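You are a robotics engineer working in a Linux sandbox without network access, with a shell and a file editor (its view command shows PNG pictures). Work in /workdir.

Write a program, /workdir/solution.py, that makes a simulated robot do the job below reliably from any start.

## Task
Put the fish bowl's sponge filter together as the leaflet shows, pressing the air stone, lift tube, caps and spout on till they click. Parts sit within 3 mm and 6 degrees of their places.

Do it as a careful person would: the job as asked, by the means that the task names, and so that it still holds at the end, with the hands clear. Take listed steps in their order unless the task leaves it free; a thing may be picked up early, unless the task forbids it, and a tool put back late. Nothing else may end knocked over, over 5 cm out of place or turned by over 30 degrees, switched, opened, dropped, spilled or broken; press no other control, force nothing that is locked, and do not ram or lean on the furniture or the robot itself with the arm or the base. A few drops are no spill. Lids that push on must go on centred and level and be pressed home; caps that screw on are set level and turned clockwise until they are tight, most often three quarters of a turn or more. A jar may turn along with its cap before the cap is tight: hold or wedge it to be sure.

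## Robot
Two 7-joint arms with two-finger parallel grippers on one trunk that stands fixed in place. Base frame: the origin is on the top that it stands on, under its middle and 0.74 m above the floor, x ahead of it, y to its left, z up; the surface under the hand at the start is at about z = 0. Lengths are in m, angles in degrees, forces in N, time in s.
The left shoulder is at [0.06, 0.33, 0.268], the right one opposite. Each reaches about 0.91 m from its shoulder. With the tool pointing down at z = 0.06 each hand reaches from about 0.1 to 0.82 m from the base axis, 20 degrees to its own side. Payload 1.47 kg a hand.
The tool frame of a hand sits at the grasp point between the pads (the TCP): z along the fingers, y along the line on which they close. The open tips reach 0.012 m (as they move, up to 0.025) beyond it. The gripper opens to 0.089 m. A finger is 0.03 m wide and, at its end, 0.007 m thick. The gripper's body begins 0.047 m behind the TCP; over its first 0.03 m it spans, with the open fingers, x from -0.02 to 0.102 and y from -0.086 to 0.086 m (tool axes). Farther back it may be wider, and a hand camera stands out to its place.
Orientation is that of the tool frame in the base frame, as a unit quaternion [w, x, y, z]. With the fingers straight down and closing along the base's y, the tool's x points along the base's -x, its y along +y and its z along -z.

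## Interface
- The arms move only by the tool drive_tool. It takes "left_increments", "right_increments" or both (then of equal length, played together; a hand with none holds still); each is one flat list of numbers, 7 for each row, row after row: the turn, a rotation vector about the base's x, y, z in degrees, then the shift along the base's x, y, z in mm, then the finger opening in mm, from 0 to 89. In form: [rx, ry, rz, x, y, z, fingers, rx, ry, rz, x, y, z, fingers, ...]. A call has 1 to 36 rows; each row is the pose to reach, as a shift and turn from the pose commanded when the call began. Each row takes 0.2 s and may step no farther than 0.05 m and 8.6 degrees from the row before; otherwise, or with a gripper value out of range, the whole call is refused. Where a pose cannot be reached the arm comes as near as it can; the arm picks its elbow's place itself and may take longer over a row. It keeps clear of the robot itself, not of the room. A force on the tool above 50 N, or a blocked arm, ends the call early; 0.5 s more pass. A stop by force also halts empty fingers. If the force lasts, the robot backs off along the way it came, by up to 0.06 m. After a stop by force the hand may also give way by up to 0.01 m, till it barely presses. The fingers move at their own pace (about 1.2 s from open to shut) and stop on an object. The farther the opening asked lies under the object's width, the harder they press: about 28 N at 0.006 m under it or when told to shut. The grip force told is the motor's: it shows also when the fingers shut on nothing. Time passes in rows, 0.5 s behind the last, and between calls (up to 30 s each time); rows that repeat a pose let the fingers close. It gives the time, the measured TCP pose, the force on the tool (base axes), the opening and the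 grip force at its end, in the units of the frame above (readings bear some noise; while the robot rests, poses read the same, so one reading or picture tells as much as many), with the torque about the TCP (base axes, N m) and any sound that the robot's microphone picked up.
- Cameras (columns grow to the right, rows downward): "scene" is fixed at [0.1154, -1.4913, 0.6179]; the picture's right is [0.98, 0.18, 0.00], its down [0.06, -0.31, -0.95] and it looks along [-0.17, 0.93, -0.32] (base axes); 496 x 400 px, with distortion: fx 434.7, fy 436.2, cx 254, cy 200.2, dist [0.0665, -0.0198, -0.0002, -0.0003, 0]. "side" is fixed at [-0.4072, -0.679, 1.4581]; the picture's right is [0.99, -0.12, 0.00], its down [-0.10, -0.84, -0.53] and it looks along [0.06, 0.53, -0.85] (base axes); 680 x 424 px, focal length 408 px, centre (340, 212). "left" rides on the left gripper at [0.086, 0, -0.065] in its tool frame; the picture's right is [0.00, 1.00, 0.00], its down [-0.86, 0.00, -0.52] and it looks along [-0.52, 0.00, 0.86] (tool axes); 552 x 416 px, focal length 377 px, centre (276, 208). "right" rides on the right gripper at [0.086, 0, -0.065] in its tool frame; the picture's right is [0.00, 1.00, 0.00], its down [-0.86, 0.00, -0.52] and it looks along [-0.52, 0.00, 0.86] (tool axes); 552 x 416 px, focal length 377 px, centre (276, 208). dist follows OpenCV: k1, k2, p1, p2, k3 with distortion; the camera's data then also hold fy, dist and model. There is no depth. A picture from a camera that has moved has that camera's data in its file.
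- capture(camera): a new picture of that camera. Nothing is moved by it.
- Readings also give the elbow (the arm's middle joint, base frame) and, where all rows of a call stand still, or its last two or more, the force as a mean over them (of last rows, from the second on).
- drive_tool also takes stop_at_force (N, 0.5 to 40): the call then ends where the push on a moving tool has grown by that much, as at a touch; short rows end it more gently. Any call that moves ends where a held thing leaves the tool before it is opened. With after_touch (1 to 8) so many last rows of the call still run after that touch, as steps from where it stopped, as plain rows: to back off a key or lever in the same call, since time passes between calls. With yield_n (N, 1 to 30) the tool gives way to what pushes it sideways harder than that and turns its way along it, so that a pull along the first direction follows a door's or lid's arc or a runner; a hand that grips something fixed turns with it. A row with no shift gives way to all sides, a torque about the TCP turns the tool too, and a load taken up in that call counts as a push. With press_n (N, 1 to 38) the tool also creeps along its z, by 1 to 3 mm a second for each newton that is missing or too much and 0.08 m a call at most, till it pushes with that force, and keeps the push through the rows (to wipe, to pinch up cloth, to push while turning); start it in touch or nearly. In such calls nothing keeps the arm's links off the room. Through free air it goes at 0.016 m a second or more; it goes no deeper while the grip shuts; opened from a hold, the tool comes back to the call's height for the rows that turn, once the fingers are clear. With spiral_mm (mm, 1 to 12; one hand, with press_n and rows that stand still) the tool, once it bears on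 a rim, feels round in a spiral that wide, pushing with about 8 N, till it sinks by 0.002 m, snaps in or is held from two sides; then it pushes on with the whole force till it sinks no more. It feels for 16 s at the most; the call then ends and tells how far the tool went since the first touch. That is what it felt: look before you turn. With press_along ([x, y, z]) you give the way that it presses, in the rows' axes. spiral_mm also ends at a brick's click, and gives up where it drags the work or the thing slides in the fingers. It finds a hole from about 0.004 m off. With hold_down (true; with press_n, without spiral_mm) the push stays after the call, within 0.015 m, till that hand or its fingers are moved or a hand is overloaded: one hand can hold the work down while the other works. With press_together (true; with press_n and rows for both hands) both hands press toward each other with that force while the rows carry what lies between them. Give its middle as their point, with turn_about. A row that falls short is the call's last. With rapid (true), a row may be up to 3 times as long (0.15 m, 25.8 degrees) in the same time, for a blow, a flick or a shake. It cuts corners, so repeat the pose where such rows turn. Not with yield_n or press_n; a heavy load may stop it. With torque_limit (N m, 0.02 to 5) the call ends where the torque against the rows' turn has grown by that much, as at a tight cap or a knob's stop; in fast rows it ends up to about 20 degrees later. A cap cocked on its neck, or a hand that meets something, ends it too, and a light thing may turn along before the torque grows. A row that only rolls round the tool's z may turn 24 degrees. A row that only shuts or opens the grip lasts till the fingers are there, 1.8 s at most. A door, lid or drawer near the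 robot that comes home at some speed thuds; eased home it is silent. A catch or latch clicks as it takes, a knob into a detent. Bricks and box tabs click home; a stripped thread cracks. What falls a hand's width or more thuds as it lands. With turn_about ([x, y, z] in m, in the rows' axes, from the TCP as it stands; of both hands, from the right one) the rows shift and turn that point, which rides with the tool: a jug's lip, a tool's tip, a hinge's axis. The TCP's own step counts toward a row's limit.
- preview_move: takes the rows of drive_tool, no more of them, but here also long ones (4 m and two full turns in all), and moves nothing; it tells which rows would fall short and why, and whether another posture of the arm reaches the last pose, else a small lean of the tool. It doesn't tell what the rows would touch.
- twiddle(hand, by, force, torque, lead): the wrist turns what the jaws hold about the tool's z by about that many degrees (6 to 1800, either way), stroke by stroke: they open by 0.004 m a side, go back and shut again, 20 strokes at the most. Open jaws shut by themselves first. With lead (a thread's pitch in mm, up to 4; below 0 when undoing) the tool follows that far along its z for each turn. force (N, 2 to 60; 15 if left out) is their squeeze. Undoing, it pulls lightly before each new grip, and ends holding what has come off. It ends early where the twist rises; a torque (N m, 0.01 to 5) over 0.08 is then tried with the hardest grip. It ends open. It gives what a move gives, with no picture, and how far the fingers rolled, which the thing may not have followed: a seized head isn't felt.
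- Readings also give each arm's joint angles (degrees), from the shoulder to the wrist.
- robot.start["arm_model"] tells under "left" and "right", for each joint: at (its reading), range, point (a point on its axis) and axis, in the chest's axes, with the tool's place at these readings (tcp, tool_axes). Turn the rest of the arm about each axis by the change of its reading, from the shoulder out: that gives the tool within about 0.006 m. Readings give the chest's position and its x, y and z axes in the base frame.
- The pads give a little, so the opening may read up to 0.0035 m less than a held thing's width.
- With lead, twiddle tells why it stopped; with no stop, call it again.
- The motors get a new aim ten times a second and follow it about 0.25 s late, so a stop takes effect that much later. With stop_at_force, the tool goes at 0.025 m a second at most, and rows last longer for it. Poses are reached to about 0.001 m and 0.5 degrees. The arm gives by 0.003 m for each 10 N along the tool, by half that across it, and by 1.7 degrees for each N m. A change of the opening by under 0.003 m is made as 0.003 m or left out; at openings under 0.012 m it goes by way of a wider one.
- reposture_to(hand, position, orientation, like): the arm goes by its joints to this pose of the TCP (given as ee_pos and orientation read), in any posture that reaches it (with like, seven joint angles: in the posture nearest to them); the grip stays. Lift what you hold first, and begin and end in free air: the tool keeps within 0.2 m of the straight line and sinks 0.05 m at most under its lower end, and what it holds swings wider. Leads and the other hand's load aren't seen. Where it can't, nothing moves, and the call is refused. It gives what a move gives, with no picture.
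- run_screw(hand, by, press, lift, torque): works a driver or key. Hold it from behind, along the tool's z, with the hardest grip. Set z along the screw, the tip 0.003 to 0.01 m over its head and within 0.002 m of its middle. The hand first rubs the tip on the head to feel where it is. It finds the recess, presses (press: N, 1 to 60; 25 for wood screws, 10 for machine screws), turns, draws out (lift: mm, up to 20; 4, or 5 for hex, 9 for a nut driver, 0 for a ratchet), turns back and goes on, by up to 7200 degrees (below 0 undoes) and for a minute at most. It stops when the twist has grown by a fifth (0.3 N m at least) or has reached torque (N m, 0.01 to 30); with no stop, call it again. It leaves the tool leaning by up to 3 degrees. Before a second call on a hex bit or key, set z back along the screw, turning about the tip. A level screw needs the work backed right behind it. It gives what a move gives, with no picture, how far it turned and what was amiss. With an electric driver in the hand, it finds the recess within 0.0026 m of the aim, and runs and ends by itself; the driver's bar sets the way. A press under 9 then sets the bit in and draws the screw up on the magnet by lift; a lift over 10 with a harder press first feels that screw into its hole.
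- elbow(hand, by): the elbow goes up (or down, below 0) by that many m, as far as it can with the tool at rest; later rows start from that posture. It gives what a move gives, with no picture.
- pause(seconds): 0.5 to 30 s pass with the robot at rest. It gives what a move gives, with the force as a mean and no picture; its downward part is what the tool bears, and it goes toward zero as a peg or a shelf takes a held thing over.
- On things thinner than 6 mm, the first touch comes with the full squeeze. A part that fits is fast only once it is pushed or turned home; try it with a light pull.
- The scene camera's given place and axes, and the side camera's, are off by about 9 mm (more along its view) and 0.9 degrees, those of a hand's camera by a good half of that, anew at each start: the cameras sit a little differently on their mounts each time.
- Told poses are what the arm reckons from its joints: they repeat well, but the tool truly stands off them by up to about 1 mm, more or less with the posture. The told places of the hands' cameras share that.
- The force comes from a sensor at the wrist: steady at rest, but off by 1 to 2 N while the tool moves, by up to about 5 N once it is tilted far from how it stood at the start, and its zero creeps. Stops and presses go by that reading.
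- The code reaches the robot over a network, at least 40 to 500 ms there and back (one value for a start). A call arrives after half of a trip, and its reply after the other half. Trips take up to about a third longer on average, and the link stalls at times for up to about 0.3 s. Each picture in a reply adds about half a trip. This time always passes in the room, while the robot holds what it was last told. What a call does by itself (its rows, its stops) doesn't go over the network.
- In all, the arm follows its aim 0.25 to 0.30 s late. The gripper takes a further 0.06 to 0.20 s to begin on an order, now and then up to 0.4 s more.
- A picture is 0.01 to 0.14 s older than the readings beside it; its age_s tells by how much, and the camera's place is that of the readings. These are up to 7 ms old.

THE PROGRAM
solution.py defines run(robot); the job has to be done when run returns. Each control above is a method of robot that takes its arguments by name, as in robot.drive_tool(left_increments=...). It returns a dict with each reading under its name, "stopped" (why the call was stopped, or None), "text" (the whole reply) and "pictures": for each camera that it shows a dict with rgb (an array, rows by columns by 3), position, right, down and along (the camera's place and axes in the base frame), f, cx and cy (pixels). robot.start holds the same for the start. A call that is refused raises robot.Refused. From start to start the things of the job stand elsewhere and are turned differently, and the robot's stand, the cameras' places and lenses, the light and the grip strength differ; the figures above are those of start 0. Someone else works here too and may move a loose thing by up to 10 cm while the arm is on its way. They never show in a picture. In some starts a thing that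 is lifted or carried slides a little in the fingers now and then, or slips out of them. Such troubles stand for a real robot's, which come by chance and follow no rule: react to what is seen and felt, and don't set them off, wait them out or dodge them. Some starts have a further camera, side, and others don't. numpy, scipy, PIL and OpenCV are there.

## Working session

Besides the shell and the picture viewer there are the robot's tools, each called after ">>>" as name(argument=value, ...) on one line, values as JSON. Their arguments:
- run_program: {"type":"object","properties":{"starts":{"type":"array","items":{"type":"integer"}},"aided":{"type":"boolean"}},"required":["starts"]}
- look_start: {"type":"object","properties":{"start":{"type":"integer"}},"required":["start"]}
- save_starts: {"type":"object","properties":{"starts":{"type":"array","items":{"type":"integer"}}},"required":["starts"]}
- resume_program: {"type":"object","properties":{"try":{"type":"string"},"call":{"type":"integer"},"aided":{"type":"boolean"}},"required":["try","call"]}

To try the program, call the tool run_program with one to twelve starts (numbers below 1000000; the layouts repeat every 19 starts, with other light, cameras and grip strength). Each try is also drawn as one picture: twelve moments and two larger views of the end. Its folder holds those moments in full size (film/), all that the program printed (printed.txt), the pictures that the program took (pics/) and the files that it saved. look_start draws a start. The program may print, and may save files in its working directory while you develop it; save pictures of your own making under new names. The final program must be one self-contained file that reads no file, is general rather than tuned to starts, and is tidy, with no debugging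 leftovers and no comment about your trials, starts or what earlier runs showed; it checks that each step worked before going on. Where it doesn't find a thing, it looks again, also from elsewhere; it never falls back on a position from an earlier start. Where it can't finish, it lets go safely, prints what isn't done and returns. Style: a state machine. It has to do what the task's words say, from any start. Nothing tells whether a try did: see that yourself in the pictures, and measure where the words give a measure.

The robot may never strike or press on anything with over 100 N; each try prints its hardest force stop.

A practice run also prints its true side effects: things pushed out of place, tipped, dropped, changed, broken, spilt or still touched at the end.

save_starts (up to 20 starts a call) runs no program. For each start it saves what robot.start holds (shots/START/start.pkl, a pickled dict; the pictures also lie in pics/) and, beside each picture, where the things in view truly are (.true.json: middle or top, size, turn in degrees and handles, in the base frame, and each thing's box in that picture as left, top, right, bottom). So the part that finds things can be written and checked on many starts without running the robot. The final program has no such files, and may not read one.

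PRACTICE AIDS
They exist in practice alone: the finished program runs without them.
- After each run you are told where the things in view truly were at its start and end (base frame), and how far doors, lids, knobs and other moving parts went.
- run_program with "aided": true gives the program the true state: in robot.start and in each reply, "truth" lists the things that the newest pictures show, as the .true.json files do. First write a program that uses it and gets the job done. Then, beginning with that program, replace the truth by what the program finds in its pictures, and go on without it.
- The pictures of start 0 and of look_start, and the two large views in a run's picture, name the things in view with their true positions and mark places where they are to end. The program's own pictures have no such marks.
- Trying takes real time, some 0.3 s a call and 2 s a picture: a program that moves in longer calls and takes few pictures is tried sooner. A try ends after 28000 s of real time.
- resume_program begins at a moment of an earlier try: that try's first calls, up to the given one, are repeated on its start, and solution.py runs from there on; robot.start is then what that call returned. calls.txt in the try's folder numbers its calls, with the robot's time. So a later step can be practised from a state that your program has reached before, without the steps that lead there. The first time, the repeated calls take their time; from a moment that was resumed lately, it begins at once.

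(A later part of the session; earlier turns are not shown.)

```bash
cd /workdir && cat src/p0_geometry.py
```

```text
"""Puts the fish bowl's sponge filter together, as a state machine.

The hand cameras find the parts by colour and measure them by their outlines. Each part is
gripped, stood up or laid anew where its lie needs that, led onto its seat by feel, pressed till
it clicks and then checked in a picture. Lengths are in metres and angles in degrees; the sizes
of shapes are written in millimetres.
"""
import itertools
from dataclasses import dataclass, field
from enum import Enum, auto
from functools import cached_property, lru_cache

import cv2
import numpy as np
from scipy.spatial import ConvexHull
from scipy.spatial.transform import Rotation

MM = 0.001
X, Y, Z = np.eye(3)
TOOL_DOWN = np.diag([-1.0, 1.0, -1.0])


class Trouble(Exception):
    """A step did not go as planned."""


# ---------------------------------------------------------------- geometry

def norm(v):
    return float(np.linalg.norm(v))


def unit(v):
    return np.asarray(v, float) / max(norm(v), 1e-12)


def level(v):
    return np.array([v[0], v[1], 0.0])


def heading(v):
    return float(np.degrees(np.arctan2(v[1], v[0])))


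def toward(degrees):
    return np.array([np.cos(np.radians(degrees)), np.sin(np.radians(degrees)), 0.0])


def wrap(degrees):
    return (degrees + 180) % 360 - 180


def angle(a, b):
    return float(np.degrees(np.arccos(np.clip(unit(a) @ unit(b), -1, 1))))


def turn(vector):
    """The rotation matrix of a rotation vector."""
    return cv2.Rodrigues(np.radians(np.asarray(vector, float)))[0]


def turn_vector(matrix):
    return Rotation.from_matrix(matrix).as_rotvec(degrees=True)


def swing(a, b):
    """The rotation vector of the shortest turn from direction a to direction b."""
    return unit(np.cross(a, b)) * angle(a, b)


class Pose:
    def __init__(self, position=(0, 0, 0), axes=np.eye(3)):
        self.p = np.array(position, float)
        self.R = np.array(axes, float)

    def __matmul__(self, other):
        if isinstance(other, Pose):
            return Pose(self.R @ other.p + self.p, self.R @ other.R)
        return np.asarray(other) @ self.R.T + self.p

    @property
    def axis(self):
        return self.R[:, 2]

    def inverse(self):
        return Pose(-self.R.T @ self.p, self.R.T)

    def shifted(self, shift):
        return Pose(self.p + shift, self.R)

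    def turned(self, vector, about):
        matrix = turn(vector)
        return Pose(about + matrix @ (self.p - about), matrix @ self.R)

    def blend(self, other, share):
        vector = turn_vector(other.R @ self.R.T)
        return Pose(self.p + share * (other.p - self.p), turn(share * vector) @ self.R)


class Solid:
    """A convex body, kept as its corners and as the planes of its faces."""

    def __init__(self, corners):
        self.corners = np.asarray(corners, float)
        self.planes = np.unique(ConvexHull(self.corners).equations.round(6), axis=0)
        self.middle = self.corners.mean(0)
        self.radius = np.linalg.norm(self.corners - self.middle, axis=1).max()

    def crossing(self, origins, directions):
        """Where lines enter and leave the body, as multiples of their directions."""
        room = -(origins @ self.planes[:, :3].T + self.planes[:, 3])
        speed = directions @ self.planes[:, :3].T
        speed = np.where(np.abs(speed) < 1e-9, 1e-9, speed)
        steps = room / speed
        return (np.where(speed < 0, steps, -np.inf).max(-1),
                np.where(speed > 0, steps, np.inf).min(-1))

    def skin(self, spacing):
        """Points all over the body's surface."""
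        low, high = self.corners.min(0), self.corners.max(0)
        ticks = [np.linspace(a + 1e-5, b - 1e-5, int((b - a) / spacing) + 2) for a, b in zip(low, high)]
        points = []
        for k, direction in enumerate(np.eye(3)):
            grid = np.array(list(itertools.product(*ticks[:k], [0.0], *ticks[k + 1:])))
            enter, leave = self.crossing(grid, direction)
            hit = enter < leave
            points += [grid[hit] + steps[hit, None] * direction for steps in (enter, leave)]
        return np.vstack(points)


def circle(radius, height, count=32):
    angles = np.arange(count) * 2 * np.pi / count
    return np.c_[radius * np.cos(angles), radius * np.sin(angles), np.full(count, float(height))] * MM


def drum(*rings, frame=Pose()):
    """A round body from its rings (radius, height)."""
    return Solid(frame @ np.vstack([circle(1.003 * r, z) for r, z in rings]))


def block(xs, ys, zs):
    return Solid(np.array(list(itertools.product(xs, ys, zs))) * MM)


def prism(outline, axis, ends):
    """A flat outline, drawn out along an axis."""
    return Solid(np.array([np.insert(corner, axis, end) for corner in outline for end in ends]) * MM)


def sideways(height):
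    """The frame of a pipe that points along x at this height."""
    return Pose([0, 0, height * MM], turn(90 * Y))


# ---------------------------------------------------------------- the kit

@dataclass(eq=False)
class Kind:
    """A sort of thing. Its z runs up its axis, from the end that is lowest once it is fitted.

    Rims are edges on its end faces, the socket is the radius of the hole in its lower end, and
    the bite is how far down from its upper end the fingers take it.
    """
    name: str
    colour: str
    solids: list
    radius: float = 0.0
    length: float = 0.0
    rims: list = field(default_factory=list)
    socket: float = 0.0
    bite: float = 0.0
    squeeze: float = 0.007
    stands: bool = True
    clicks: bool = False

    def __post_init__(self):
        self.corners = np.vstack([solid.corners for solid in self.solids])
        self.middle = self.length / 2 * Z


@dataclass(eq=False)
class Thing:
    kind: Kind
    pose: Pose

    @property
    def middle(self):
        return self.pose @ self.kind.middle

    @property
    def corners(self):
        return self.pose @ self.kind.corners

    @property
    def tilt(self):
        return angle(self.pose.axis, Z)

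    def flipped(self):
        """The same thing, end for end."""
        return Thing(self.kind, self.pose.turned(180 * self.pose.R[:, 0], self.middle))


def sponge(name, colour, squeeze):
    return Kind(name, colour, [drum((21, 0), (22.5, 1.5), (22.5, 29.5), (21, 31))], 0.0225, 0.031,
                rims=[circle(7.3, 31), circle(7.3, 0)], bite=0.014, squeeze=squeeze)


BOARD_TOP = 0.009
HOLE_Y = 0.034
NOZZLE_LENGTH, NOZZLE_HEIGHT, NOZZLE_RADIUS = 0.030, 0.018, 0.0065
FOOT = Kind("foot", "dark",
            [block((-32, 32), (-57, 57), (0, 24)), drum((5.9, 24), (5.9, 31.5)),
             drum((2, 31.5), (2, 38)), drum((2.2, 32), (2.2, 44), frame=sideways(12))],
            0.032, 0.024,
            rims=[circle(7.1, 24) + side * HOLE_Y * Y for side in (-1, 1)]
            + [np.array(list(itertools.product((-32, 32), (-57, 57), [24]))) * MM])
STONE = Kind("air stone", "pale", [drum((5, 0), (5, 21.5), (4, 22.5))], 0.005, 0.0225,
             socket=0.0022, bite=0.013, stands=False, clicks=True)
LIFT = Kind("lift tube", "clear", [drum((9.2, 8), (9.2, 98)), drum((9.5, 0), (9.5, 8))], 0.0092, 0.098,
            bite=0.03, stands=False, clicks=True)
STRAINER = Kind("strainer tube", "green",
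                [drum((7, 20), (7, 91)), drum((9.5, 18), (9.5, 20)), drum((6.7, 0), (6.7, 18))], 0.007, 0.091,
                bite=0.03, stands=False)
COARSE = sponge("coarse sponge", "dark", 0.006)
FINE = sponge("fine sponge", "blue", 0.012)
CAP = Kind("cap", "dark", [drum((13.4, 0), (13.4, 11.3), (11.7, 13))], 0.0134, 0.013,
           rims=[circle(13.4, 11.3), circle(7.1, 0)], socket=0.007, bite=0.0115, clicks=True)
SPOUT = Kind("spout", "green",
             [drum((12.8, 0), (12.8, 26.2), (11, 28)), drum((6.5, 11), (6.5, 30), frame=sideways(18))],
             0.0128, 0.028, rims=[circle(9.2, 0)], socket=0.009, bite=0.022, clicks=True)
TUBES = (LIFT, STRAINER)
SPONGES = (COARSE, FINE)

BOARD = Kind("board", "board", [block((-110, 110), (-260, 260), (0, 9))])
RACK = Kind("rack", "board", [block((-52, 52), (-17, 17), (0, 18))])
PEG = Kind("peg", "board", [drum((7, 0), (7, 15))])
MAT = Kind("mat", "mat", [block((-110, 110), (0, 500), (0, 9))])
LEAFLET = Kind("leaflet", "paper", [prism([(0, 0), (193, 265), (193, 0)], 1, (-210, 210))])
OTHER_LEAFLET = Kind("other leaflet", "paper", [prism([(0, 0), (193, 265), (193, 0)], 1, (0, 600))])
OTHER_KIT = Kind("other kit", "mat", [prism([(20, 0), (20, 46), (130, 46), (130, 0)], 0, (-110, 110)),
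                                      prism([(130, 0), (130, 60), (200, 220), (500, 220), (500, 0)], 0, (-120, 120))])
MAST = Kind("mast", "dark", [drum((68, 0), (68, 1000))])
ARM_BASE = Kind("arm base", "paper", [drum((70, 0), (70, 1000))])


@dataclass(eq=False)
class Seat:
    """A part's place, with the heights over the foot's underside where it ends and where it goes on."""
    kind: Kind
    side: int
    height: float
    entry: float
    goes_on: Kind
    part: Thing = None

    def pose(self, foot):
        """The part's x, which is the spout's nozzle, points away from the foot's air inlet."""
        return foot.pose @ Pose([0, self.side * HOLE_Y, self.height], turn(180 * Z))


def leaflet_steps():
    pairs = [(STRAINER, 0.006, 0.024, FOOT), (COARSE, 0.026, 0.097, STRAINER),
             (FINE, 0.057, 0.097, STRAINER), (CAP, 0.089, 0.097, STRAINER)]
    return ([Seat(STONE, 0, 0.032, 0.038, FOOT), Seat(LIFT, 0, 0.024, 0.0545, FOOT)]
            + [Seat(kind, side, *rest) for kind, *rest in pairs for side in (1, -1)]
            + [Seat(SPOUT, 0, 0.116, 0.122, LIFT)])


# ---------------------------------------------------------------- the gripper's shape

def tip_reach(width):
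    """How far the finger tips stand out beyond the TCP at this opening."""
    return float(np.sqrt(0.055 ** 2 - (width / 2 - 0.008935) ** 2) - 0.030039)


@lru_cache(maxsize=None)
def finger_solids(width_mm):
    """Each finger's pad, plate and backing."""
    tip, half = tip_reach(width_mm * MM) / MM, width_mm / 2
    layers = [([(15, -42), (15, -3.7), (12.5, -1.2)], 0, 2), ([(14, -42), (14, -0.8)], 2, 8),
              ([(7, -44), (7, -12.5)], 2, 14.6)]
    return [prism([(front * x, tip + z) for x, z in outline for front in (-1, 1)], 1,
                  (side * (half + inner), side * (half + outer)))
            for outline, inner, outer in layers for side in (-1, 1)]


@lru_cache(maxsize=None)
def link_solids(width_mm):
    tip, half = tip_reach(width_mm * MM) / MM, width_mm / 2
    outline = [(0, -42), (16, -42), (46, -70), (46, -88), (0, -88)]
    return [prism([(side * (half + y), tip + z) for y, z in outline], 0, (-15, 15)) for side in (-1, 1)]


@lru_cache(maxsize=None)
def body_skin():
    body = [block((-24, 24), (-55, 55), (-75, -42)), block((-39, 39), (-55, 55), (-150, -70)),
            block((30, 112), (-17, 17), (-100, -56)), drum((50, -290), (50, -150))]
    return np.vstack([solid.skin(0.012) for solid in body])


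@lru_cache(maxsize=None)
def finger_skin(width_mm):
    """Points all over the fingers, in the tool's frame."""
    return np.vstack([solid.skin(0.007) for solid in finger_solids(width_mm)])


@lru_cache(maxsize=None)
def tip_skin(width_mm):
    """A few points that outline the finger tips."""
    tip = tip_reach(width_mm * MM) / MM
    section = [(x, y, -0.8) for x in (-14, -7, 0, 7, 14) for y in (0, 4, 8)]
    section += [(x, y, -12.5) for x, y in ((-15, 0), (-14, 8), (-7, 14.6), (7, 14.6), (14, 8), (15, 0))]
    return np.array([(x, side * (width_mm / 2 + y), tip + z) for x, y, z in section for side in (-1, 1)]) * MM


@lru_cache(maxsize=None)
def bulk_skin(width_mm):
    """Points all over the rest of the hand."""
    return np.vstack([solid.skin(0.01) for solid in link_solids(width_mm)] + [body_skin()])


@lru_cache(maxsize=None)
def kind_skin(kind):
    return np.vstack([solid.skin(0.005) for solid in kind.solids])


class Relief:
    """A map of how high things stand on the table."""
    CELL = 0.002
    CORNER = np.array([-0.2, -0.9])
    SHAPE = (550, 900)

    def __init__(self, things, ground=None):
        self.heights = np.zeros(self.SHAPE, np.float32) if ground is None else ground.copy()
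        self.charts = {}
        for thing in things:
            for solid in thing.kind.solids:
                self.add(solid, thing.pose)

    @classmethod
    def cells(cls, points):
        index = np.rint((points[..., :2] - cls.CORNER) / cls.CELL).astype(int)
        return np.clip(index[..., 0], 0, cls.SHAPE[0] - 1), np.clip(index[..., 1], 0, cls.SHAPE[1] - 1)

    @classmethod
    def places(cls, rows, columns):
        return np.stack([cls.CORNER[0] + rows * cls.CELL, cls.CORNER[1] + columns * cls.CELL,
                         np.zeros(np.shape(rows))], -1)

    def add(self, solid, pose):
        rows, columns = self.cells(pose @ solid.corners)
        window = np.s_[rows.min():rows.max() + 1, columns.min():columns.max() + 1]
        back = pose.inverse()
        enter, leave = solid.crossing(back @ self.places(*np.mgrid[window]), back.R @ Z)
        self.heights[window] = np.maximum(self.heights[window], np.where(enter < leave, leave, 0))

    def grown(self, margin):
        """The greatest height within a margin round each cell."""
        size = 2 * int(round(margin / self.CELL)) + 1
        if size not in self.charts:
            disc = cv2.getStructuringElement(cv2.MORPH_ELLIPSE, (size, size))
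            self.charts[size] = cv2.dilate(self.heights, disc)
        return self.charts[size]

    def gaps(self, points, margins):
        """How far a set of points, or each of several, stays above all that is within each margin."""
        cells = self.cells(points)
        return [(points[..., 2] - self.grown(margin)[cells]).min(-1) for margin in margins]

    def gap(self, points, margin=0.0):
        return float(self.gaps(points, [margin])[0])
```

```bash
cd /workdir && cat src/p1_motion.py
```

```text
# ---------------------------------------------------------------- the arms

class Chain:
    """An arm's joints, to tell which poses it takes with its elbow up."""

    def __init__(self, model, chest):
        self.at = np.array(model["at"], float)
        self.limits = np.array(model["range"], float)
        self.points = chest @ np.array(model["point"], float)
        self.axes = np.array([chest.R @ unit(axis) for axis in model["axis"]])
        self.tool = chest @ Pose(model["tcp"], np.array(model["tool_axes"], float).T)
        self.shoulder = self.points[0]

    def forward(self, joints):
        """The tool's pose, with a point on each joint's axis and that axis."""
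        matrix, shift, points, axes = np.eye(3), np.zeros(3), [], []
        for point, axis, change in zip(self.points, self.axes, joints - self.at):
            points.append(matrix @ point + shift)
            axes.append(matrix @ axis)
            matrix = matrix @ turn(axis * change)
            shift = points[-1] - matrix @ point
        return Pose(shift, matrix) @ self.tool, np.array(points), np.array(axes)

    def solve(self, goal):
        """Joint angles for the pose, well inside their ranges, or None."""
        wrist = goal.p - 0.25 * goal.axis - self.shoulder
        joints = np.array([heading(wrist) * np.sign(self.axes[0, 2]), 0, 0, 110, 0, 70, 0.0])
        pose, _, axes = self.forward(joints)
        aligned = turn(swing(pose.axis, goal.axis)) @ pose.R
        joints[6] = turn_vector(goal.R @ aligned.T) @ goal.axis * np.sign(axes[6] @ pose.axis)
        free = [0, 1, 3, 4, 5, 6]
        for _ in range(25):
            pose, points, axes = self.forward(joints)
            error = np.r_[goal.p - pose.p, 0.3 * np.radians(turn_vector(goal.R @ pose.R.T))]
            if norm(error) < 0.001:
                joints[6] = wrap(joints[6])
                inside = (joints > self.limits[:, 0] + 5) & (joints < self.limits[:, 1] - 5)
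                return joints if inside.all() and joints[3] > 25 else None
            slopes = np.c_[np.cross(axes, pose.p - points), 0.3 * axes][free].T
            step = np.degrees(np.linalg.solve(slopes.T @ slopes + 1e-4 * np.eye(6), slopes.T @ error))
            joints[free] += step * min(1, 25 / np.abs(step).max())
        return None

    def strain(self, joints):
        """How awkward a posture is: stretched, folded, or with the wrist straight or twisted."""
        return (max(0, 60 - joints[3]) / 12 + max(0, joints[3] - 160) / 10 + max(0, 30 - joints[5]) / 8
                + max(0, joints[5] - 125) / 15 + max(0, abs(joints[4]) - 60) / 25
                + max(0, abs(joints[6]) - 135) / 20)

    def forearm_gap(self, joints, relief):
        points = self.forward(joints)[1]
        line = points[5] + np.linspace(0, 0.5, 4)[:, None] * (points[3] - points[5])
        return relief.gap(line, 0.05) - 0.075


class Rig:
    """The robot with its newest readings and the sounds that it has heard."""

    def __init__(self, robot):
        self.robot = robot
        self.readings = dict(robot.start)
        self.sounds = []

    def call(self, control, **arguments):
        try:
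            reply = getattr(self.robot, control)(**arguments)
        except self.robot.Refused as refusal:
            raise Trouble(f"{control} was refused: {refusal}") from refusal
        if control not in ("capture", "preview_move"):
            self.readings.update(reply)
        if reply.get("heard"):
            self.sounds.append(str(reply["heard"]))
        return reply

    def clicks(self):
        return sum("snap" in sound or "click" in sound for sound in self.sounds)


def lean_and_yaw(axes):
    """Splits a tool's orientation into a lean from straight down and a turn about the vertical."""
    lean = swing(-Z, axes[:, 2])
    return lean, heading((turn(-lean) @ axes @ TOOL_DOWN)[:, 0])


def tool_axes(yaw, lean=(0, 0, 0)):
    return turn(lean) @ turn(yaw * Z) @ TOOL_DOWN


def spaced(path, step, degrees=7.5, ease=True):
    """Rows along a path of poses that keep to a step and, if eased, start and end slowly."""
    lengths = [max(norm(b.p - a.p) / step, norm(turn_vector(b.R @ a.R.T)) / degrees, 1e-9)
               for a, b in zip(path, path[1:])]
    marks = np.r_[0, np.cumsum(lengths)]
    count = int(np.ceil(marks[-1]))
    speeds = np.r_[0.3, 0.7, np.ones(max(0, count - 2)), 0.7, 0.3] if ease else np.ones(count)
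    rows = []
    for mark in np.cumsum(speeds) / speeds.sum() * marks[-1]:
        k = min(np.searchsorted(marks, mark, "right"), len(lengths)) - 1
        rows.append(path[k].blend(path[k + 1], min(1.0, (mark - marks[k]) / lengths[k])))
    return rows


class Hand:
    """One arm with its gripper and its camera."""
    OPEN = 0.088
    MARGIN = 0.014
    CEILING = 0.42

    def __init__(self, rig, name):
        start = rig.robot.start
        self.rig, self.name = rig, name
        self.chain = Chain(start["arm_model"][name],
                           Pose(start["chest position"], np.array(start["chest axes"], float).T))
        self.side = float(np.sign(self.chain.shoulder[1]))
        self.told_mount = self.pose.inverse() @ camera_pose(start["pictures"][name])
        self.mount = self.told_mount
        self.calibrated = False
        self.tint = None
        self.opening = self.OPEN
        self.load = None
        self.trail = []

    def reading(self, key):
        return self.rig.readings[f"{self.name}_{key}"]

    @property
    def pose(self):
        w, x, y, z = self.reading("orientation")
        return Pose(self.reading("ee_pos"), Rotation.from_quat([x, y, z, w]).as_matrix())

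    @property
    def joints(self):
        return np.array(self.reading("joint angles"), float)

    @property
    def width(self):
        return float(self.reading("gripper_width"))

    @property
    def force(self):
        return np.array(self.reading("force"), float)

    @property
    def is_propped(self):
        """Whether something keeps the fingers wider than they were asked to be."""
        return self.width > self.opening + 0.0025

    def skin(self, opening=None):
        """Points all over the hand and what it holds, in the tool's frame."""
        width = round((self.width if opening is None else opening) / MM)
        load = [self.load.pose @ kind_skin(self.load.kind)] if self.load else []
        return np.vstack([finger_skin(width), bulk_skin(width)] + load)

    def increments(self, rows, origin):
        """Rows in the robot's form; their turns run on past half a circle."""
        values, last = [], np.zeros(3)
        for row in rows:
            vector = turn_vector(row.R @ origin.R.T)
            last = min(vector, vector - 360 * unit(vector), key=lambda v: norm(v - last))
            values += [*last, *(row.p - origin.p) / MM, self.opening / MM]
        return {f"{self.name}_increments": [float(value) for value in values]}

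    def drive(self, rows, **options):
        """Plays poses, reckoned from the measured one. Tells whether all of them were reached."""
        origin = self.pose
        while rows:
            batch = list(itertools.takewhile(lambda row: norm(turn_vector(row.R @ origin.R.T)) < 150, rows[:36]))
            reply = self.rig.call("drive_tool", **self.increments(batch, origin), **options)
            if reply["stopped"] or "out of reach" in reply["text"]:
                return False
            origin, rows = batch[-1], rows[len(batch):]
        return True

    def can_follow(self, rows):
        picks = np.unique(np.linspace(0, len(rows) - 1, 36).round().astype(int))
        try:
            reply = self.rig.call("preview_move", **self.increments([rows[k] for k in picks], self.pose))
        except Trouble:
            return False
        return "fall short" not in reply["text"]

    def move(self, goal, step=0.02, **options):
        """A straight move."""
        guarded = "stop_at_force" in options
        return self.drive(spaced([self.pose, goal], step, ease=not guarded), **options)

    def settle(self, goal):
        """Takes out what is left between the measured pose and the goal."""
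        for _ in range(2):
            pose = self.pose
            if norm(goal.p - pose.p) < 0.0003 and norm(turn_vector(goal.R @ pose.R.T)) < 0.3:
                return
            self.drive(spaced([pose, goal], 0.005, ease=False) + [goal])

    def feel(self, goal, slow_from, force=3.0):
        """Goes straight to a pose, slowly over the last stretch. Tells whether it got there untouched."""
        start = self.pose
        brake = start.blend(goal, max(0.0, 1 - slow_from / max(norm(goal.p - start.p), 1e-6)))
        rows = spaced([start, brake], 0.004, 2, ease=False) + spaced([brake, goal], 0.001, 1, ease=False)
        return self.drive(rows, stop_at_force=force)

    def spiral(self, force):
        """Feels round on a rim till what the hand holds sinks in."""
        self.drive([self.pose] * 2, press_n=force, spiral_mm=4, press_along=[0, 0, -1])

    def press(self, lowest, most, unloaded):
        """Pushes down in small steps till a click, keeping the push straight although the arm gives."""
        line, clicks = self.pose, self.rig.clicks()
        outward = unit(level(line.p - self.chain.shoulder))
        for _ in range(30):
            pose, force = self.pose, self.force - unloaded
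            if self.rig.clicks() > clicks or force[2] > most or pose.p[2] < lowest:
                return
            aside = 0.5 * level(line.p - pose.p) + 0.00015 * level(force) - 0.0006 * outward * (force[2] > 2)
            if not self.drive([Pose(pose.p + aside - 0.0015 * Z, line.R)] * 2):
                return

    def relax(self, unloaded):
        """Gives way till nothing pushes on the tool."""
        for _ in range(6):
            force = self.force - unloaded
            if norm(force) < 2.0:
                return
            outward = unit(level(self.pose.p - self.chain.shoulder))
            self.drive([self.pose.shifted(0.00015 * force + force[2] * (0.00025 * Z + 0.00018 * outward))] * 2)

    def fingers(self, opening):
        self.opening = float(np.clip(opening, 0, self.OPEN))
        self.drive([self.pose] * 3)

    def between(self, a, b, share):
        """A point on the way from a to b: straight, or round the arm's own base if that is near."""
        base = level(self.chain.shoulder)
        point = a + share * (b - a)
        least = min(0.36, (1 - share) * norm(level(a) - base) + share * norm(level(b) - base))
        return point + unit(level(point) - base) * max(0, least - norm(level(point) - base))

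    def routes(self, goal, joints):
        """Paths to a pose, the wrist turning the way that it has room for."""
        start = self.pose
        (lean0, yaw0), (lean1, yaw1) = lean_and_yaw(start.R), lean_and_yaw(goal.R)
        bearing = heading(goal.p - self.chain.shoulder) - heading(start.p - self.chain.shoulder)
        roll = (joints[6] - self.joints[6]) * self.side + wrap(bearing)
        sweep = roll + wrap(yaw1 - yaw0 - roll)
        middle = (start.p + goal.p) / 2
        open_air = np.array([0.3, np.clip(middle[1] * self.side, -0.1, 0.1) * self.side, middle[2]])
        for stops in ([(start.p, 0), (goal.p, 1)],
                      [(start.p, 0), (open_air, 0.5), (goal.p, 1)],
                      [(start.p, 0), (open_air, 0), (open_air, 1), (goal.p, 1)]):
            path = []
            for (a, share_a), (b, share_b) in zip(stops, stops[1:]):
                count = 2 + int(max(norm(b - a) / 0.01, abs(sweep * (share_b - share_a)) / 5,
                                    norm(lean1 - lean0) / 3))
                for k in np.linspace(0, 1, count):
                    share = share_a + k * (share_b - share_a)
                    path.append(Pose(self.between(a, b, k),
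                                     tool_axes(yaw0 + share * sweep, lean0 + share * (lean1 - lean0))))
            yield path

    def raised(self, path, relief):
        """The path, lifted over all that stands under it; None where it can't be."""
        skin = np.vstack([self.skin(), self.skin(self.opening)[::3]])
        needed = np.array([pose.p[2] + max(0, self.MARGIN - relief.gap(pose @ skin, self.MARGIN))
                           for pose in path])
        if needed.max() > max(self.CEILING, path[0].p[2], path[-1].p[2]) + 0.001:
            return None
        needed = cv2.dilate(needed[:, None], np.ones((5, 1)))[:, 0]
        heights = np.minimum(np.maximum.accumulate(needed), np.maximum.accumulate(needed[::-1])[::-1])
        return [path[0]] + [pose.shifted((z - pose.p[2]) * Z) for pose, z in zip(path, heights)] + [path[-1]]

    def travel(self, goal, relief):
        """Goes to a pose in free air, over the top of all that is in the way."""
        joints = self.chain.solve(goal)
        if joints is None:
            raise Trouble(f"the {self.name} arm does not reach there")
        if self.load is None and self.contorted():
            self.unwind(goal, relief)
        for remedy in (self.retrace, self.unwind, None):
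            for route in self.routes(goal, joints):
                if self.follow(route, relief):
                    return
            if remedy:
                remedy(goal, relief)
        raise Trouble(f"the {self.name} arm finds no way there")

    def follow(self, path, relief):
        """Drives along a path, lifted as far as it has to be, if the arm can do that."""
        path = self.raised(path, relief)
        if path is None:
            return False
        rows = spaced(path, 0.04 if self.load is None else 0.025)
        if not self.can_follow(rows):
            return False
        if not self.drive(rows + rows[-1:]):
            raise Trouble(f"the {self.name} arm was stopped on its way")
        self.trail = rows[::-1][:14]
        return True

    def retrace(self, goal, relief):
        """Backs out of a tight place along the way that led there."""
        if self.trail and norm(self.trail[0].p - self.pose.p) < 0.05:
            rows = spaced([self.pose] + self.trail, 0.02)
            if all(relief.gap(row @ self.skin(), 0.004) > 0.004 for row in rows[3:]) and self.can_follow(rows):
                self.drive(rows)
        self.trail = []

    def contorted(self):
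        """Whether the elbow has drifted far aside, or a joint close to its end."""
        joints, upright = self.joints, self.chain.solve(self.pose)
        if upright is None or np.abs(joints[[0, 2, 4]]).max() > 140:
            return upright is not None
        return norm(self.chain.forward(joints)[1][3] - self.chain.forward(upright)[1][3]) > 0.17

    def unwind(self, goal, relief):
        """Rises into the open and takes a fresh posture there, turned like the goal."""
        start = self.pose
        spot = np.array([0.3, 0.08 * self.side, 0.33])
        for axes, height in itertools.product((start.R, tool_axes(lean_and_yaw(start.R)[1])), (0.33, start.p[2])):
            turned = [start.blend(Pose(level(spot) + height * Z, axes), k) for k in np.linspace(0, 1, 30)]
            path = [Pose(self.between(start.p, turned[-1].p, k / 29), pose.R) for k, pose in enumerate(turned)]
            if self.follow(path + [Pose(spot, axes)], relief):
                break
        if self.pose.p[2] < 0.28:
            raise Trouble(f"the {self.name} arm can't get into the open")
        for yaw in (lean_and_yaw(goal.R)[1], 90 * self.side):
            fresh = Pose(spot, tool_axes(yaw))
            joints = self.chain.solve(fresh)
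            if joints is not None:
                x, y, z, w = Rotation.from_matrix(fresh.R).as_quat()
                self.rig.call("reposture_to", hand=self.name, position=spot.tolist(),
                              orientation=[float(v) for v in (w, x, y, z)], like=joints.tolist())
                return

    @property
    def parking(self):
        return Pose(level(self.chain.shoulder) + [0.08, 0.46 * self.side, 0.34], tool_axes(-120 * self.side))

    def view_pose(self, target, distance, bearing, slant):
        """The tool's pose that has the camera look at a target from a bearing, slanted from above."""
        along = -(np.sin(np.radians(slant)) * toward(bearing) + np.cos(np.radians(slant)) * Z)
        right = toward(bearing - 90)
        camera = Pose(target - distance * along, np.c_[right, np.cross(along, right), along])
        return camera @ self.mount.inverse()

    def look(self):
        return View(self.rig.call("capture", camera=self.name)["pictures"][self.name], self)
```

```bash
cd /workdir && cat src/p2_vision.py
```

```text
# ---------------------------------------------------------------- pictures

# Colours as log(red / green), log(blue / green) and log(green), each less that of the bare board.
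SHADES = [
    ("board", 0.0, 0.0, 0.05), ("board", -0.07, 0.04, -0.2), ("board", 0.08, -0.15, 0.1),
    ("table", 0.08, -0.04, -0.5), ("table", 0.03, -0.01, -1.1), ("table", 0.25, -0.4, -0.6),
    ("table", -0.05, 0.02, -0.7), ("paper", -0.06, 0.14, 0.15), ("mat", -0.37, 0.17, -0.75),
    ("dark", -0.16, 0.23, -0.5), ("dark", -0.11, 0.21, -1.0), ("dark", -0.09, 0.17, -1.9),
    ("dark", -0.15, 0.22, -0.1),
    ("blue", -0.65, 0.69, -0.4), ("blue", -0.6, 0.65, -1.2), ("pale", -0.4, 0.39, -0.05),
    ("pale", -0.38, 0.38, -0.5), ("green", -0.8, -0.22, -0.2), ("green", -0.7, -0.2, -0.9),
    ("clear", -0.36, -0.12, -0.3), ("clear", -0.4, -0.14, -0.9),
]
BOARD_SHADE = np.array([0.08, -0.18, 5.08])
ALIKE = {"green": ("green", "clear"), "clear": ("green", "clear")}


def camera_pose(picture):
    u, _, v = np.linalg.svd(np.array([picture[key] for key in ("right", "down", "along")], float).T)
    return Pose(picture["position"], u @ v)


def pick(image, pixels, method=cv2.INTER_LINEAR):
    """Values of an image at pixel places that are given as rows by columns by 2."""
    return cv2.remap(image, np.ascontiguousarray(pixels, np.float32), None, method,
                     borderMode=cv2.BORDER_REPLICATE)


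class View:
    """A picture of a hand's camera, with where it was taken from."""

    def __init__(self, picture, hand):
        self.hand = hand
        self.tool = camera_pose(picture) @ hand.told_mount.inverse()
        self.focal = float(picture["f"])
        self.centre = np.array([picture["cx"], picture["cy"]], float) - 0.5
        self.image = cv2.GaussianBlur(np.asarray(picture["rgb"], np.float32), (0, 0), 0.7)
        self.size = np.array(self.image.shape[1::-1])
        self.fingers = Thing(Kind("fingers", "dark", finger_solids(round(hand.width / MM, 1))), self.tool)
        self.links = Thing(Kind("links", "dark", link_solids(round(hand.width / MM))), self.tool)
        self.shares = {}

    @property
    def camera(self):
        return self.tool @ self.hand.mount

    def project(self, points):
        local = self.camera.inverse() @ points
        return local[..., :2] / np.maximum(local[..., 2:], 0.01) * self.focal + self.centre

    def rays(self, pixels):
        return np.c_[(pixels - self.centre) / self.focal, np.ones(len(pixels))] @ self.camera.R.T

    def shows(self, pixels, border=3):
        return ((pixels > border) & (pixels < self.size - 1 - border)).all(-1)

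    def board_tint(self, board):
        """The gains that give the bare board its usual colour in this camera."""
        grid = np.array(list(itertools.product(np.linspace(-0.1, 0.1, 30), np.linspace(-0.2, 0.2, 60), [0])))
        pixels = self.project(board.pose @ grid + BOARD_TOP * Z)
        colours = pick(self.image, pixels[self.shows(pixels)][None])[0]
        colours = colours[colours[:, 0] >= np.percentile(colours[:, 0], 45)]
        return np.exp(BOARD_SHADE[2] + np.array([BOARD_SHADE[0], 0, BOARD_SHADE[1]])) / np.median(colours, 0)

    @cached_property
    def labels(self):
        red, green, blue = cv2.split(np.log(cv2.GaussianBlur(self.image, (0, 0), 0.7) * self.hand.tint + 4))
        weights = np.array([1, 1, 0.2], np.float32)
        shade = (np.dstack([red - green, blue - green, green]) - BOARD_SHADE).astype(np.float32) * weights
        known = np.array([row[1:] for row in SHADES], np.float32) * weights
        return (shade @ known.T - (known ** 2).sum(1) / 2).argmax(-1)

    def share(self, colour):
        """How surely each pixel has this colour, from 0 to 1."""
        if colour not in self.shares:
            wanted = np.array([row[0] in ALIKE.get(colour, (colour,)) for row in SHADES], np.float32)
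            self.shares[colour] = cv2.GaussianBlur(wanted[self.labels], (0, 0), 0.7)
        return self.shares[colour]

    def mask(self, things, grow=0):
        """The pixels that things cover."""
        mask = np.zeros(self.image.shape[:2], np.uint8)
        for thing in things:
            for solid in thing.kind.solids:
                hull = cv2.convexHull((self.project(thing.pose @ solid.corners) * 8).astype(np.int32))
                cv2.fillConvexPoly(mask, hull, 1, shift=3)
        return cv2.dilate(mask, np.ones((2 * grow + 1,) * 2, np.uint8)) > 0

    def depths(self, rays, things):
        """The depth at which each ray first meets one of the things."""
        depths = np.full(len(rays), np.inf)
        eye, lengths = self.camera.p, np.linalg.norm(rays, axis=1)
        for thing in things:
            back = thing.pose.inverse()
            origin, local = back @ eye, rays @ back.R.T
            for solid in thing.kind.solids:
                way = solid.middle - origin
                near = np.flatnonzero(way @ way - (local @ way / lengths) ** 2 < solid.radius ** 2)
                if len(near):
                    enter, leave = solid.crossing(origin, local[near])
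                    depths[near] = np.minimum(depths[near], np.where((enter < leave) & (enter > 0), enter, np.inf))
        return depths

    def contour(self, corners, spacing):
        """Points round the picture of a convex figure, with the outward normals there."""
        pixels = self.project(corners)
        ring = cv2.convexHull(pixels.astype(np.float32), returnPoints=False)[:, 0]
        ring = np.r_[ring, ring[0]]
        sides = np.diff(pixels[ring], axis=0)
        marks = np.r_[0, np.cumsum(np.linalg.norm(sides, axis=1) + 1e-9)]
        count = int(np.clip(marks[-1] / spacing, 10, 120))
        spots = (np.arange(count) + 0.5) * marks[-1] / count
        k = np.searchsorted(marks, spots) - 1
        shares = ((spots - marks[k]) / (marks[k + 1] - marks[k]))[:, None]
        points = corners[ring[k]] * (1 - shares) + corners[ring[k + 1]] * shares
        return points, sides[k][:, ::-1] * [1, -1] / (marks[k + 1] - marks[k])[:, None]

    def outline(self, thing, others):
        """The visible edges of a thing: points, normals, and which of them lie on its silhouette."""
        eye = thing.pose.inverse() @ self.camera.p
        figures = [(solid.corners, True) for solid in thing.kind.solids]
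        figures += [(rim, False) for rim in thing.kind.rims
                    if unit(eye - rim.mean(0))[2] * np.sign(rim[0, 2] - thing.kind.length / 2) > 0.3]
        pieces = [(*self.contour(thing.pose @ corners, 3.5), outer) for corners, outer in figures]
        points, normals = (np.vstack([piece[k] for piece in pieces]) for k in (0, 1))
        outer = np.concatenate([np.full(len(piece[0]), piece[2]) for piece in pieces])
        pixels, depths = self.project(points), (self.camera.inverse() @ points)[:, 2]
        beside = self.rays(pixels + np.where(outer, 1.5, 3)[:, None] * normals)
        own = self.depths(beside, [thing])
        keep = self.shows(pixels) & np.where(outer, np.isinf(own), np.abs(own - depths) < 0.008)
        for rays in (beside, self.rays(pixels - 2 * normals)):
            keep &= self.depths(rays, others) > depths - 0.003
        hand = [self.links] if thing is self.fingers else [self.links, self.fingers]
        for shift in (-3, 3):
            keep &= self.depths(self.rays(pixels + shift * normals), hand) > depths + 0.012
        return points[keep], normals[keep], outer[keep]

    def edges(self, pixels, normals, outer, colour, radius):
        """How far along each normal the likeliest edge lies, and whether there is one."""
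        steps = np.arange(-radius - 3, radius + 3.01, 0.5)
        lines = pixels[:, None] + steps[None, :, None] * normals[:, None]
        along = (normals[:, ::-1] * [1, -1])[:, None]
        profile = sum(pick(self.image, lines + k * along, cv2.INTER_CUBIC) for k in (-1, 0, 1)) / 3
        slope = np.linalg.norm((profile[:, 2:] - profile[:, :-2]) * self.hand.tint, axis=2)[:, 3:-3]
        share = pick(self.share(colour), lines)
        border = np.where(outer[:, None], (0.2 + share[:, :-10]) * (1.2 - share[:, 10:]), 1)
        peak = (slope[:, 1:-1] >= slope[:, :-2]) & (slope[:, 1:-1] >= slope[:, 2:]) & (slope[:, 1:-1] > 2.5)
        score = peak * np.sqrt(slope[:, 1:-1]) * border * np.exp(-0.5 * (steps[5:-5] / radius) ** 2)
        best, row = score.argmax(1), np.arange(len(pixels))
        before, top, after = (slope[row, best + k] for k in range(3))
        return (steps[5:-5][best] + 0.25 * (before - after) / np.minimum(before - 2 * top + after, -1e-6),
                score.max(1) > 0.3)


def fit(things, views, others, spread, radii, frame=np.eye(3), calibrate=False):
    """Moves things as one till their edges lie on those in the views. Tells what share then do.

    The spread says how far off their pose may be, along and about the frame's axes. The edges are
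    sought within each of the radii (pixels) in turn. Calibrating also corrects the camera's mount,
    with the fingers as a further mark.
    """
    hand, count = views[0].hand, 12 + 2 * len(views)
    slack = np.r_[spread[:3], np.radians(spread[3:]), np.repeat([0.012, 0.01], 3) * calibrate,
                  np.full(count - 12, 0.7 if len(views) > 1 else 0)] + 1e-7
    total, support = np.zeros(count), 0.0
    for radius in radii:
        slopes, misses, seen, pivot = [], [], 0, things[0].middle
        for k, view in enumerate(views):
            for figure in things + [view.fingers] * calibrate:
                moves = figure is not view.fingers
                hiding = [other for other in others + things if other is not figure] * moves
                points, normals, outer = view.outline(figure, hiding)
                if len(points) < 5:
                    continue
                pixels = view.project(points) + total[12 + 2 * k:14 + 2 * k] * moves
                miss, found = view.edges(pixels, normals, outer, figure.kind.colour, radius)
                found &= outer | (radius < 10)
                local = view.camera.inverse() @ points
                pull = np.c_[normals, -(normals * local[:, :2]).sum(1) / local[:, 2]] * view.focal / local[:, 2:]
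                push = pull @ view.camera.R.T * moves
                rows = np.zeros((len(points), count))
                rows[:, :12] = np.c_[push @ frame, np.cross(points - pivot, push) @ frame,
                                     -pull, -np.cross(local, pull)]
                rows[:, 12 + 2 * k:14 + 2 * k] = normals * moves
                slopes.append(rows[found] * slack)
                misses.append(miss[found])
                seen += len(points)
        if not slopes:
            return 0.0
        slopes, misses, step = np.vstack(slopes), np.concatenate(misses), np.zeros(count)
        for width in (0.7 * radius, 0.4 * radius, 0.3 * radius):
            weighted = slopes.T / (1 + ((misses - slopes @ step) / width) ** 2) / max(1.0, width) ** 2
            step = np.linalg.solve(weighted @ slopes + np.eye(count), weighted @ misses - total / slack)
        support = float((np.abs(misses - slopes @ step) < 0.9).sum() / seen)
        step *= slack
        total += step
        for thing in things:
            thing.pose = thing.pose.turned(frame @ np.degrees(step[3:6]), pivot).shifted(frame @ step[:3])
        if calibrate:
            hand.mount = hand.mount @ Pose(step[6:9], turn(np.degrees(step[9:12])))
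    return support


def spread_of(shift, degrees):
    return np.r_[np.broadcast_to(shift, 3), np.broadcast_to(degrees, 3)].astype(float)


class Patch:
    """The pixels round a place in some views, to weigh guesses at how a thing lies there."""

    def __init__(self, kind, middle, views, others):
        self.parts = []
        reach = np.linalg.norm(kind.corners - kind.middle, axis=1).max() + 0.008
        for view in views:
            distance = norm(middle - view.camera.p)
            hiding = [other for other in others if other.kind.colour in ALIKE.get(kind.colour, (kind.colour,))
                      or (other.kind.colour != "board" and norm(other.middle - view.camera.p) < distance)]
            disc = np.zeros(view.image.shape[:2], np.uint8)
            cv2.circle(disc, view.project(middle).round().astype(int).tolist(),
                       int(1.1 * view.focal * reach / distance), 1, -1)
            valid = np.flatnonzero((disc > 0) & ~view.mask(hiding, 2) & ~view.mask([view.fingers, view.links], 5))
            self.parts.append((view, valid, view.share(kind.colour).ravel()[valid]))

    def overlap(self, thing):
        """The pixels that both the guess and the colour cover, over those that either does."""
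        both, either = 0.0, 30.0
        for view, valid, share in self.parts:
            covered = view.mask([thing]).ravel()[valid]
            both += share[covered].sum()
            either += covered.sum() + share[~covered].sum()
        return float(both / either)


def resting(kind, axes, place, ground):
    """A thing that lies on the ground in this attitude, its middle over the place."""
    thing = Thing(kind, Pose(level(place) - level(axes @ kind.middle), axes))
    thing.pose = thing.pose.shifted(-ground.gap(thing.corners) * Z)
    return thing


def attitudes(kind):
    """The ways that a thing may stand or lie."""
    if kind is FOOT:
        return [turn(yaw * Z) for yaw in range(-90, 90, 10)]
    spins = range(0, 360, 30) if kind is SPOUT else [0]
    rolls = (77.5, -77.5) if kind is SPOUT else [0]
    upright = [turn(spin * Z) @ turn(flip * X) for spin in spins for flip in ((0, 180) if kind is SPOUT else [0])]
    lying = [turn(yaw * Z) @ turn(90 * Y) @ turn(roll * Z)
             for yaw in range(0, 360, 8 if kind in TUBES else 20) for roll in rolls]
    tipped = [turn(30 * toward(yaw)) for yaw in range(0, 360, 60)] if kind in (CAP, COARSE, FINE) else []
    return upright + lying + tipped


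def locate(kind, place, views, others, ground, radii, guesses=(), tries=7):
    """The best fit of a thing near a place, with its worth from 0 to 1."""
    starts = [resting(kind, axes, place, ground) for axes in attitudes(kind)]
    patch = Patch(kind, np.mean([start.middle for start in starts], axis=0), views, others)
    starts.sort(key=patch.overlap, reverse=True)
    chosen = [Thing(kind, guess.pose) for guess in guesses]
    if guesses and kind.stands and kind is not SPOUT:
        chosen.append(resting(kind, np.eye(3), place, ground))
    for start in starts:
        if len(chosen) < tries and all(
                angle(start.pose.axis, other.pose.axis) > 25
                or (kind in (SPOUT, FOOT) and angle(start.pose.R[:, 0], other.pose.R[:, 0]) > 50) for other in chosen):
            chosen.append(start)
    results = []
    for thing in chosen:
        support = fit([thing], views, others, spread_of([0.02, 0.02, 0.004], [1, 1, 25] if kind is FOOT else 25), radii)
        afloat = max(0.0, abs(ground.gap(thing.corners)) - 0.004) / 0.05
        askew = 0.06 * (7 < thing.tilt % 90 < 83)
        results.append((patch.overlap(thing) * (0.5 + 0.5 * support) - afloat - askew, thing))
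    worth, thing = max(results, key=lambda result: result[0])
    return thing, worth


def hollowness(thing, views):
    """How much darker than its margin the middle of a thing's lower end looks; None if it isn't seen."""
    kind, end = thing.kind, thing.pose
    view = max(views, key=lambda view: -unit(view.camera.p - end.p) @ end.axis)
    sight = unit(view.camera.p - end.p)
    if -sight @ end.axis < 0.3:
        return None
    across = unit(np.cross(end.axis, sight))
    middles = np.array([end.p + a * across + b * np.cross(end.axis, across)
                        for a in np.linspace(-0.0007, 0.0007, 5) for b in np.linspace(-0.0012, 0.0012, 5)])
    reach = 0.55 * kind.socket + 0.45 * kind.radius
    left, middle, right = (pick(view.image, view.project(middles + side * reach * across)[None])[0].sum(1) + 10
                           for side in (-1, 0, 1))
    return float(np.log(np.minimum(left, right) / middle).max())


def plan_view(views, colour, height, hiding=()):
    """A map of where the views see a colour at this height; with no colour, of their brightness."""
    places = Relief.places(*np.indices(Relief.SHAPE)) + height * Z
    votes, lookers = np.zeros(Relief.SHAPE, np.float32), np.zeros(Relief.SHAPE, np.float32)
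    for view in views:
        pixels = view.project(places)
        hidden = view.mask(hiding, 2) | view.mask([view.fingers, view.links], 8 if view.hand.calibrated else 25)
        seen = view.shows(pixels) * pick((~hidden).astype(np.float32), pixels)
        votes += seen * pick(view.share(colour) if colour else np.log(view.image[..., 1] + 4), pixels)
        lookers += seen
    return np.where(lookers > 0.5, votes / np.maximum(lookers, 0.5), 0).astype(np.float32)


def box_sum(chart, length, breadth):
    """The mean of a map over a box round each cell."""
    return cv2.blur(chart, (int(breadth / Relief.CELL) | 1, int(length / Relief.CELL) | 1))


def peaks(chart, apart, least, most):
    """The places of a map's highest tops."""
    chart, found = chart.copy(), []
    while len(found) < most and chart.max() > least:
        row, column = np.unravel_index(chart.argmax(), chart.shape)
        found.append(Relief.places(row, column))
        cv2.circle(chart, (int(column), int(row)), int(apart / Relief.CELL), 0, -1)
    return found


def blob_middles(chart, least_area):
    count, _, stats, middles = cv2.connectedComponentsWithStats((chart > 0.5).astype(np.uint8))
    return [Relief.places(*middles[k][::-1]) for k in range(1, count)
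            if stats[k, cv2.CC_STAT_AREA] * Relief.CELL ** 2 > least_area]
```

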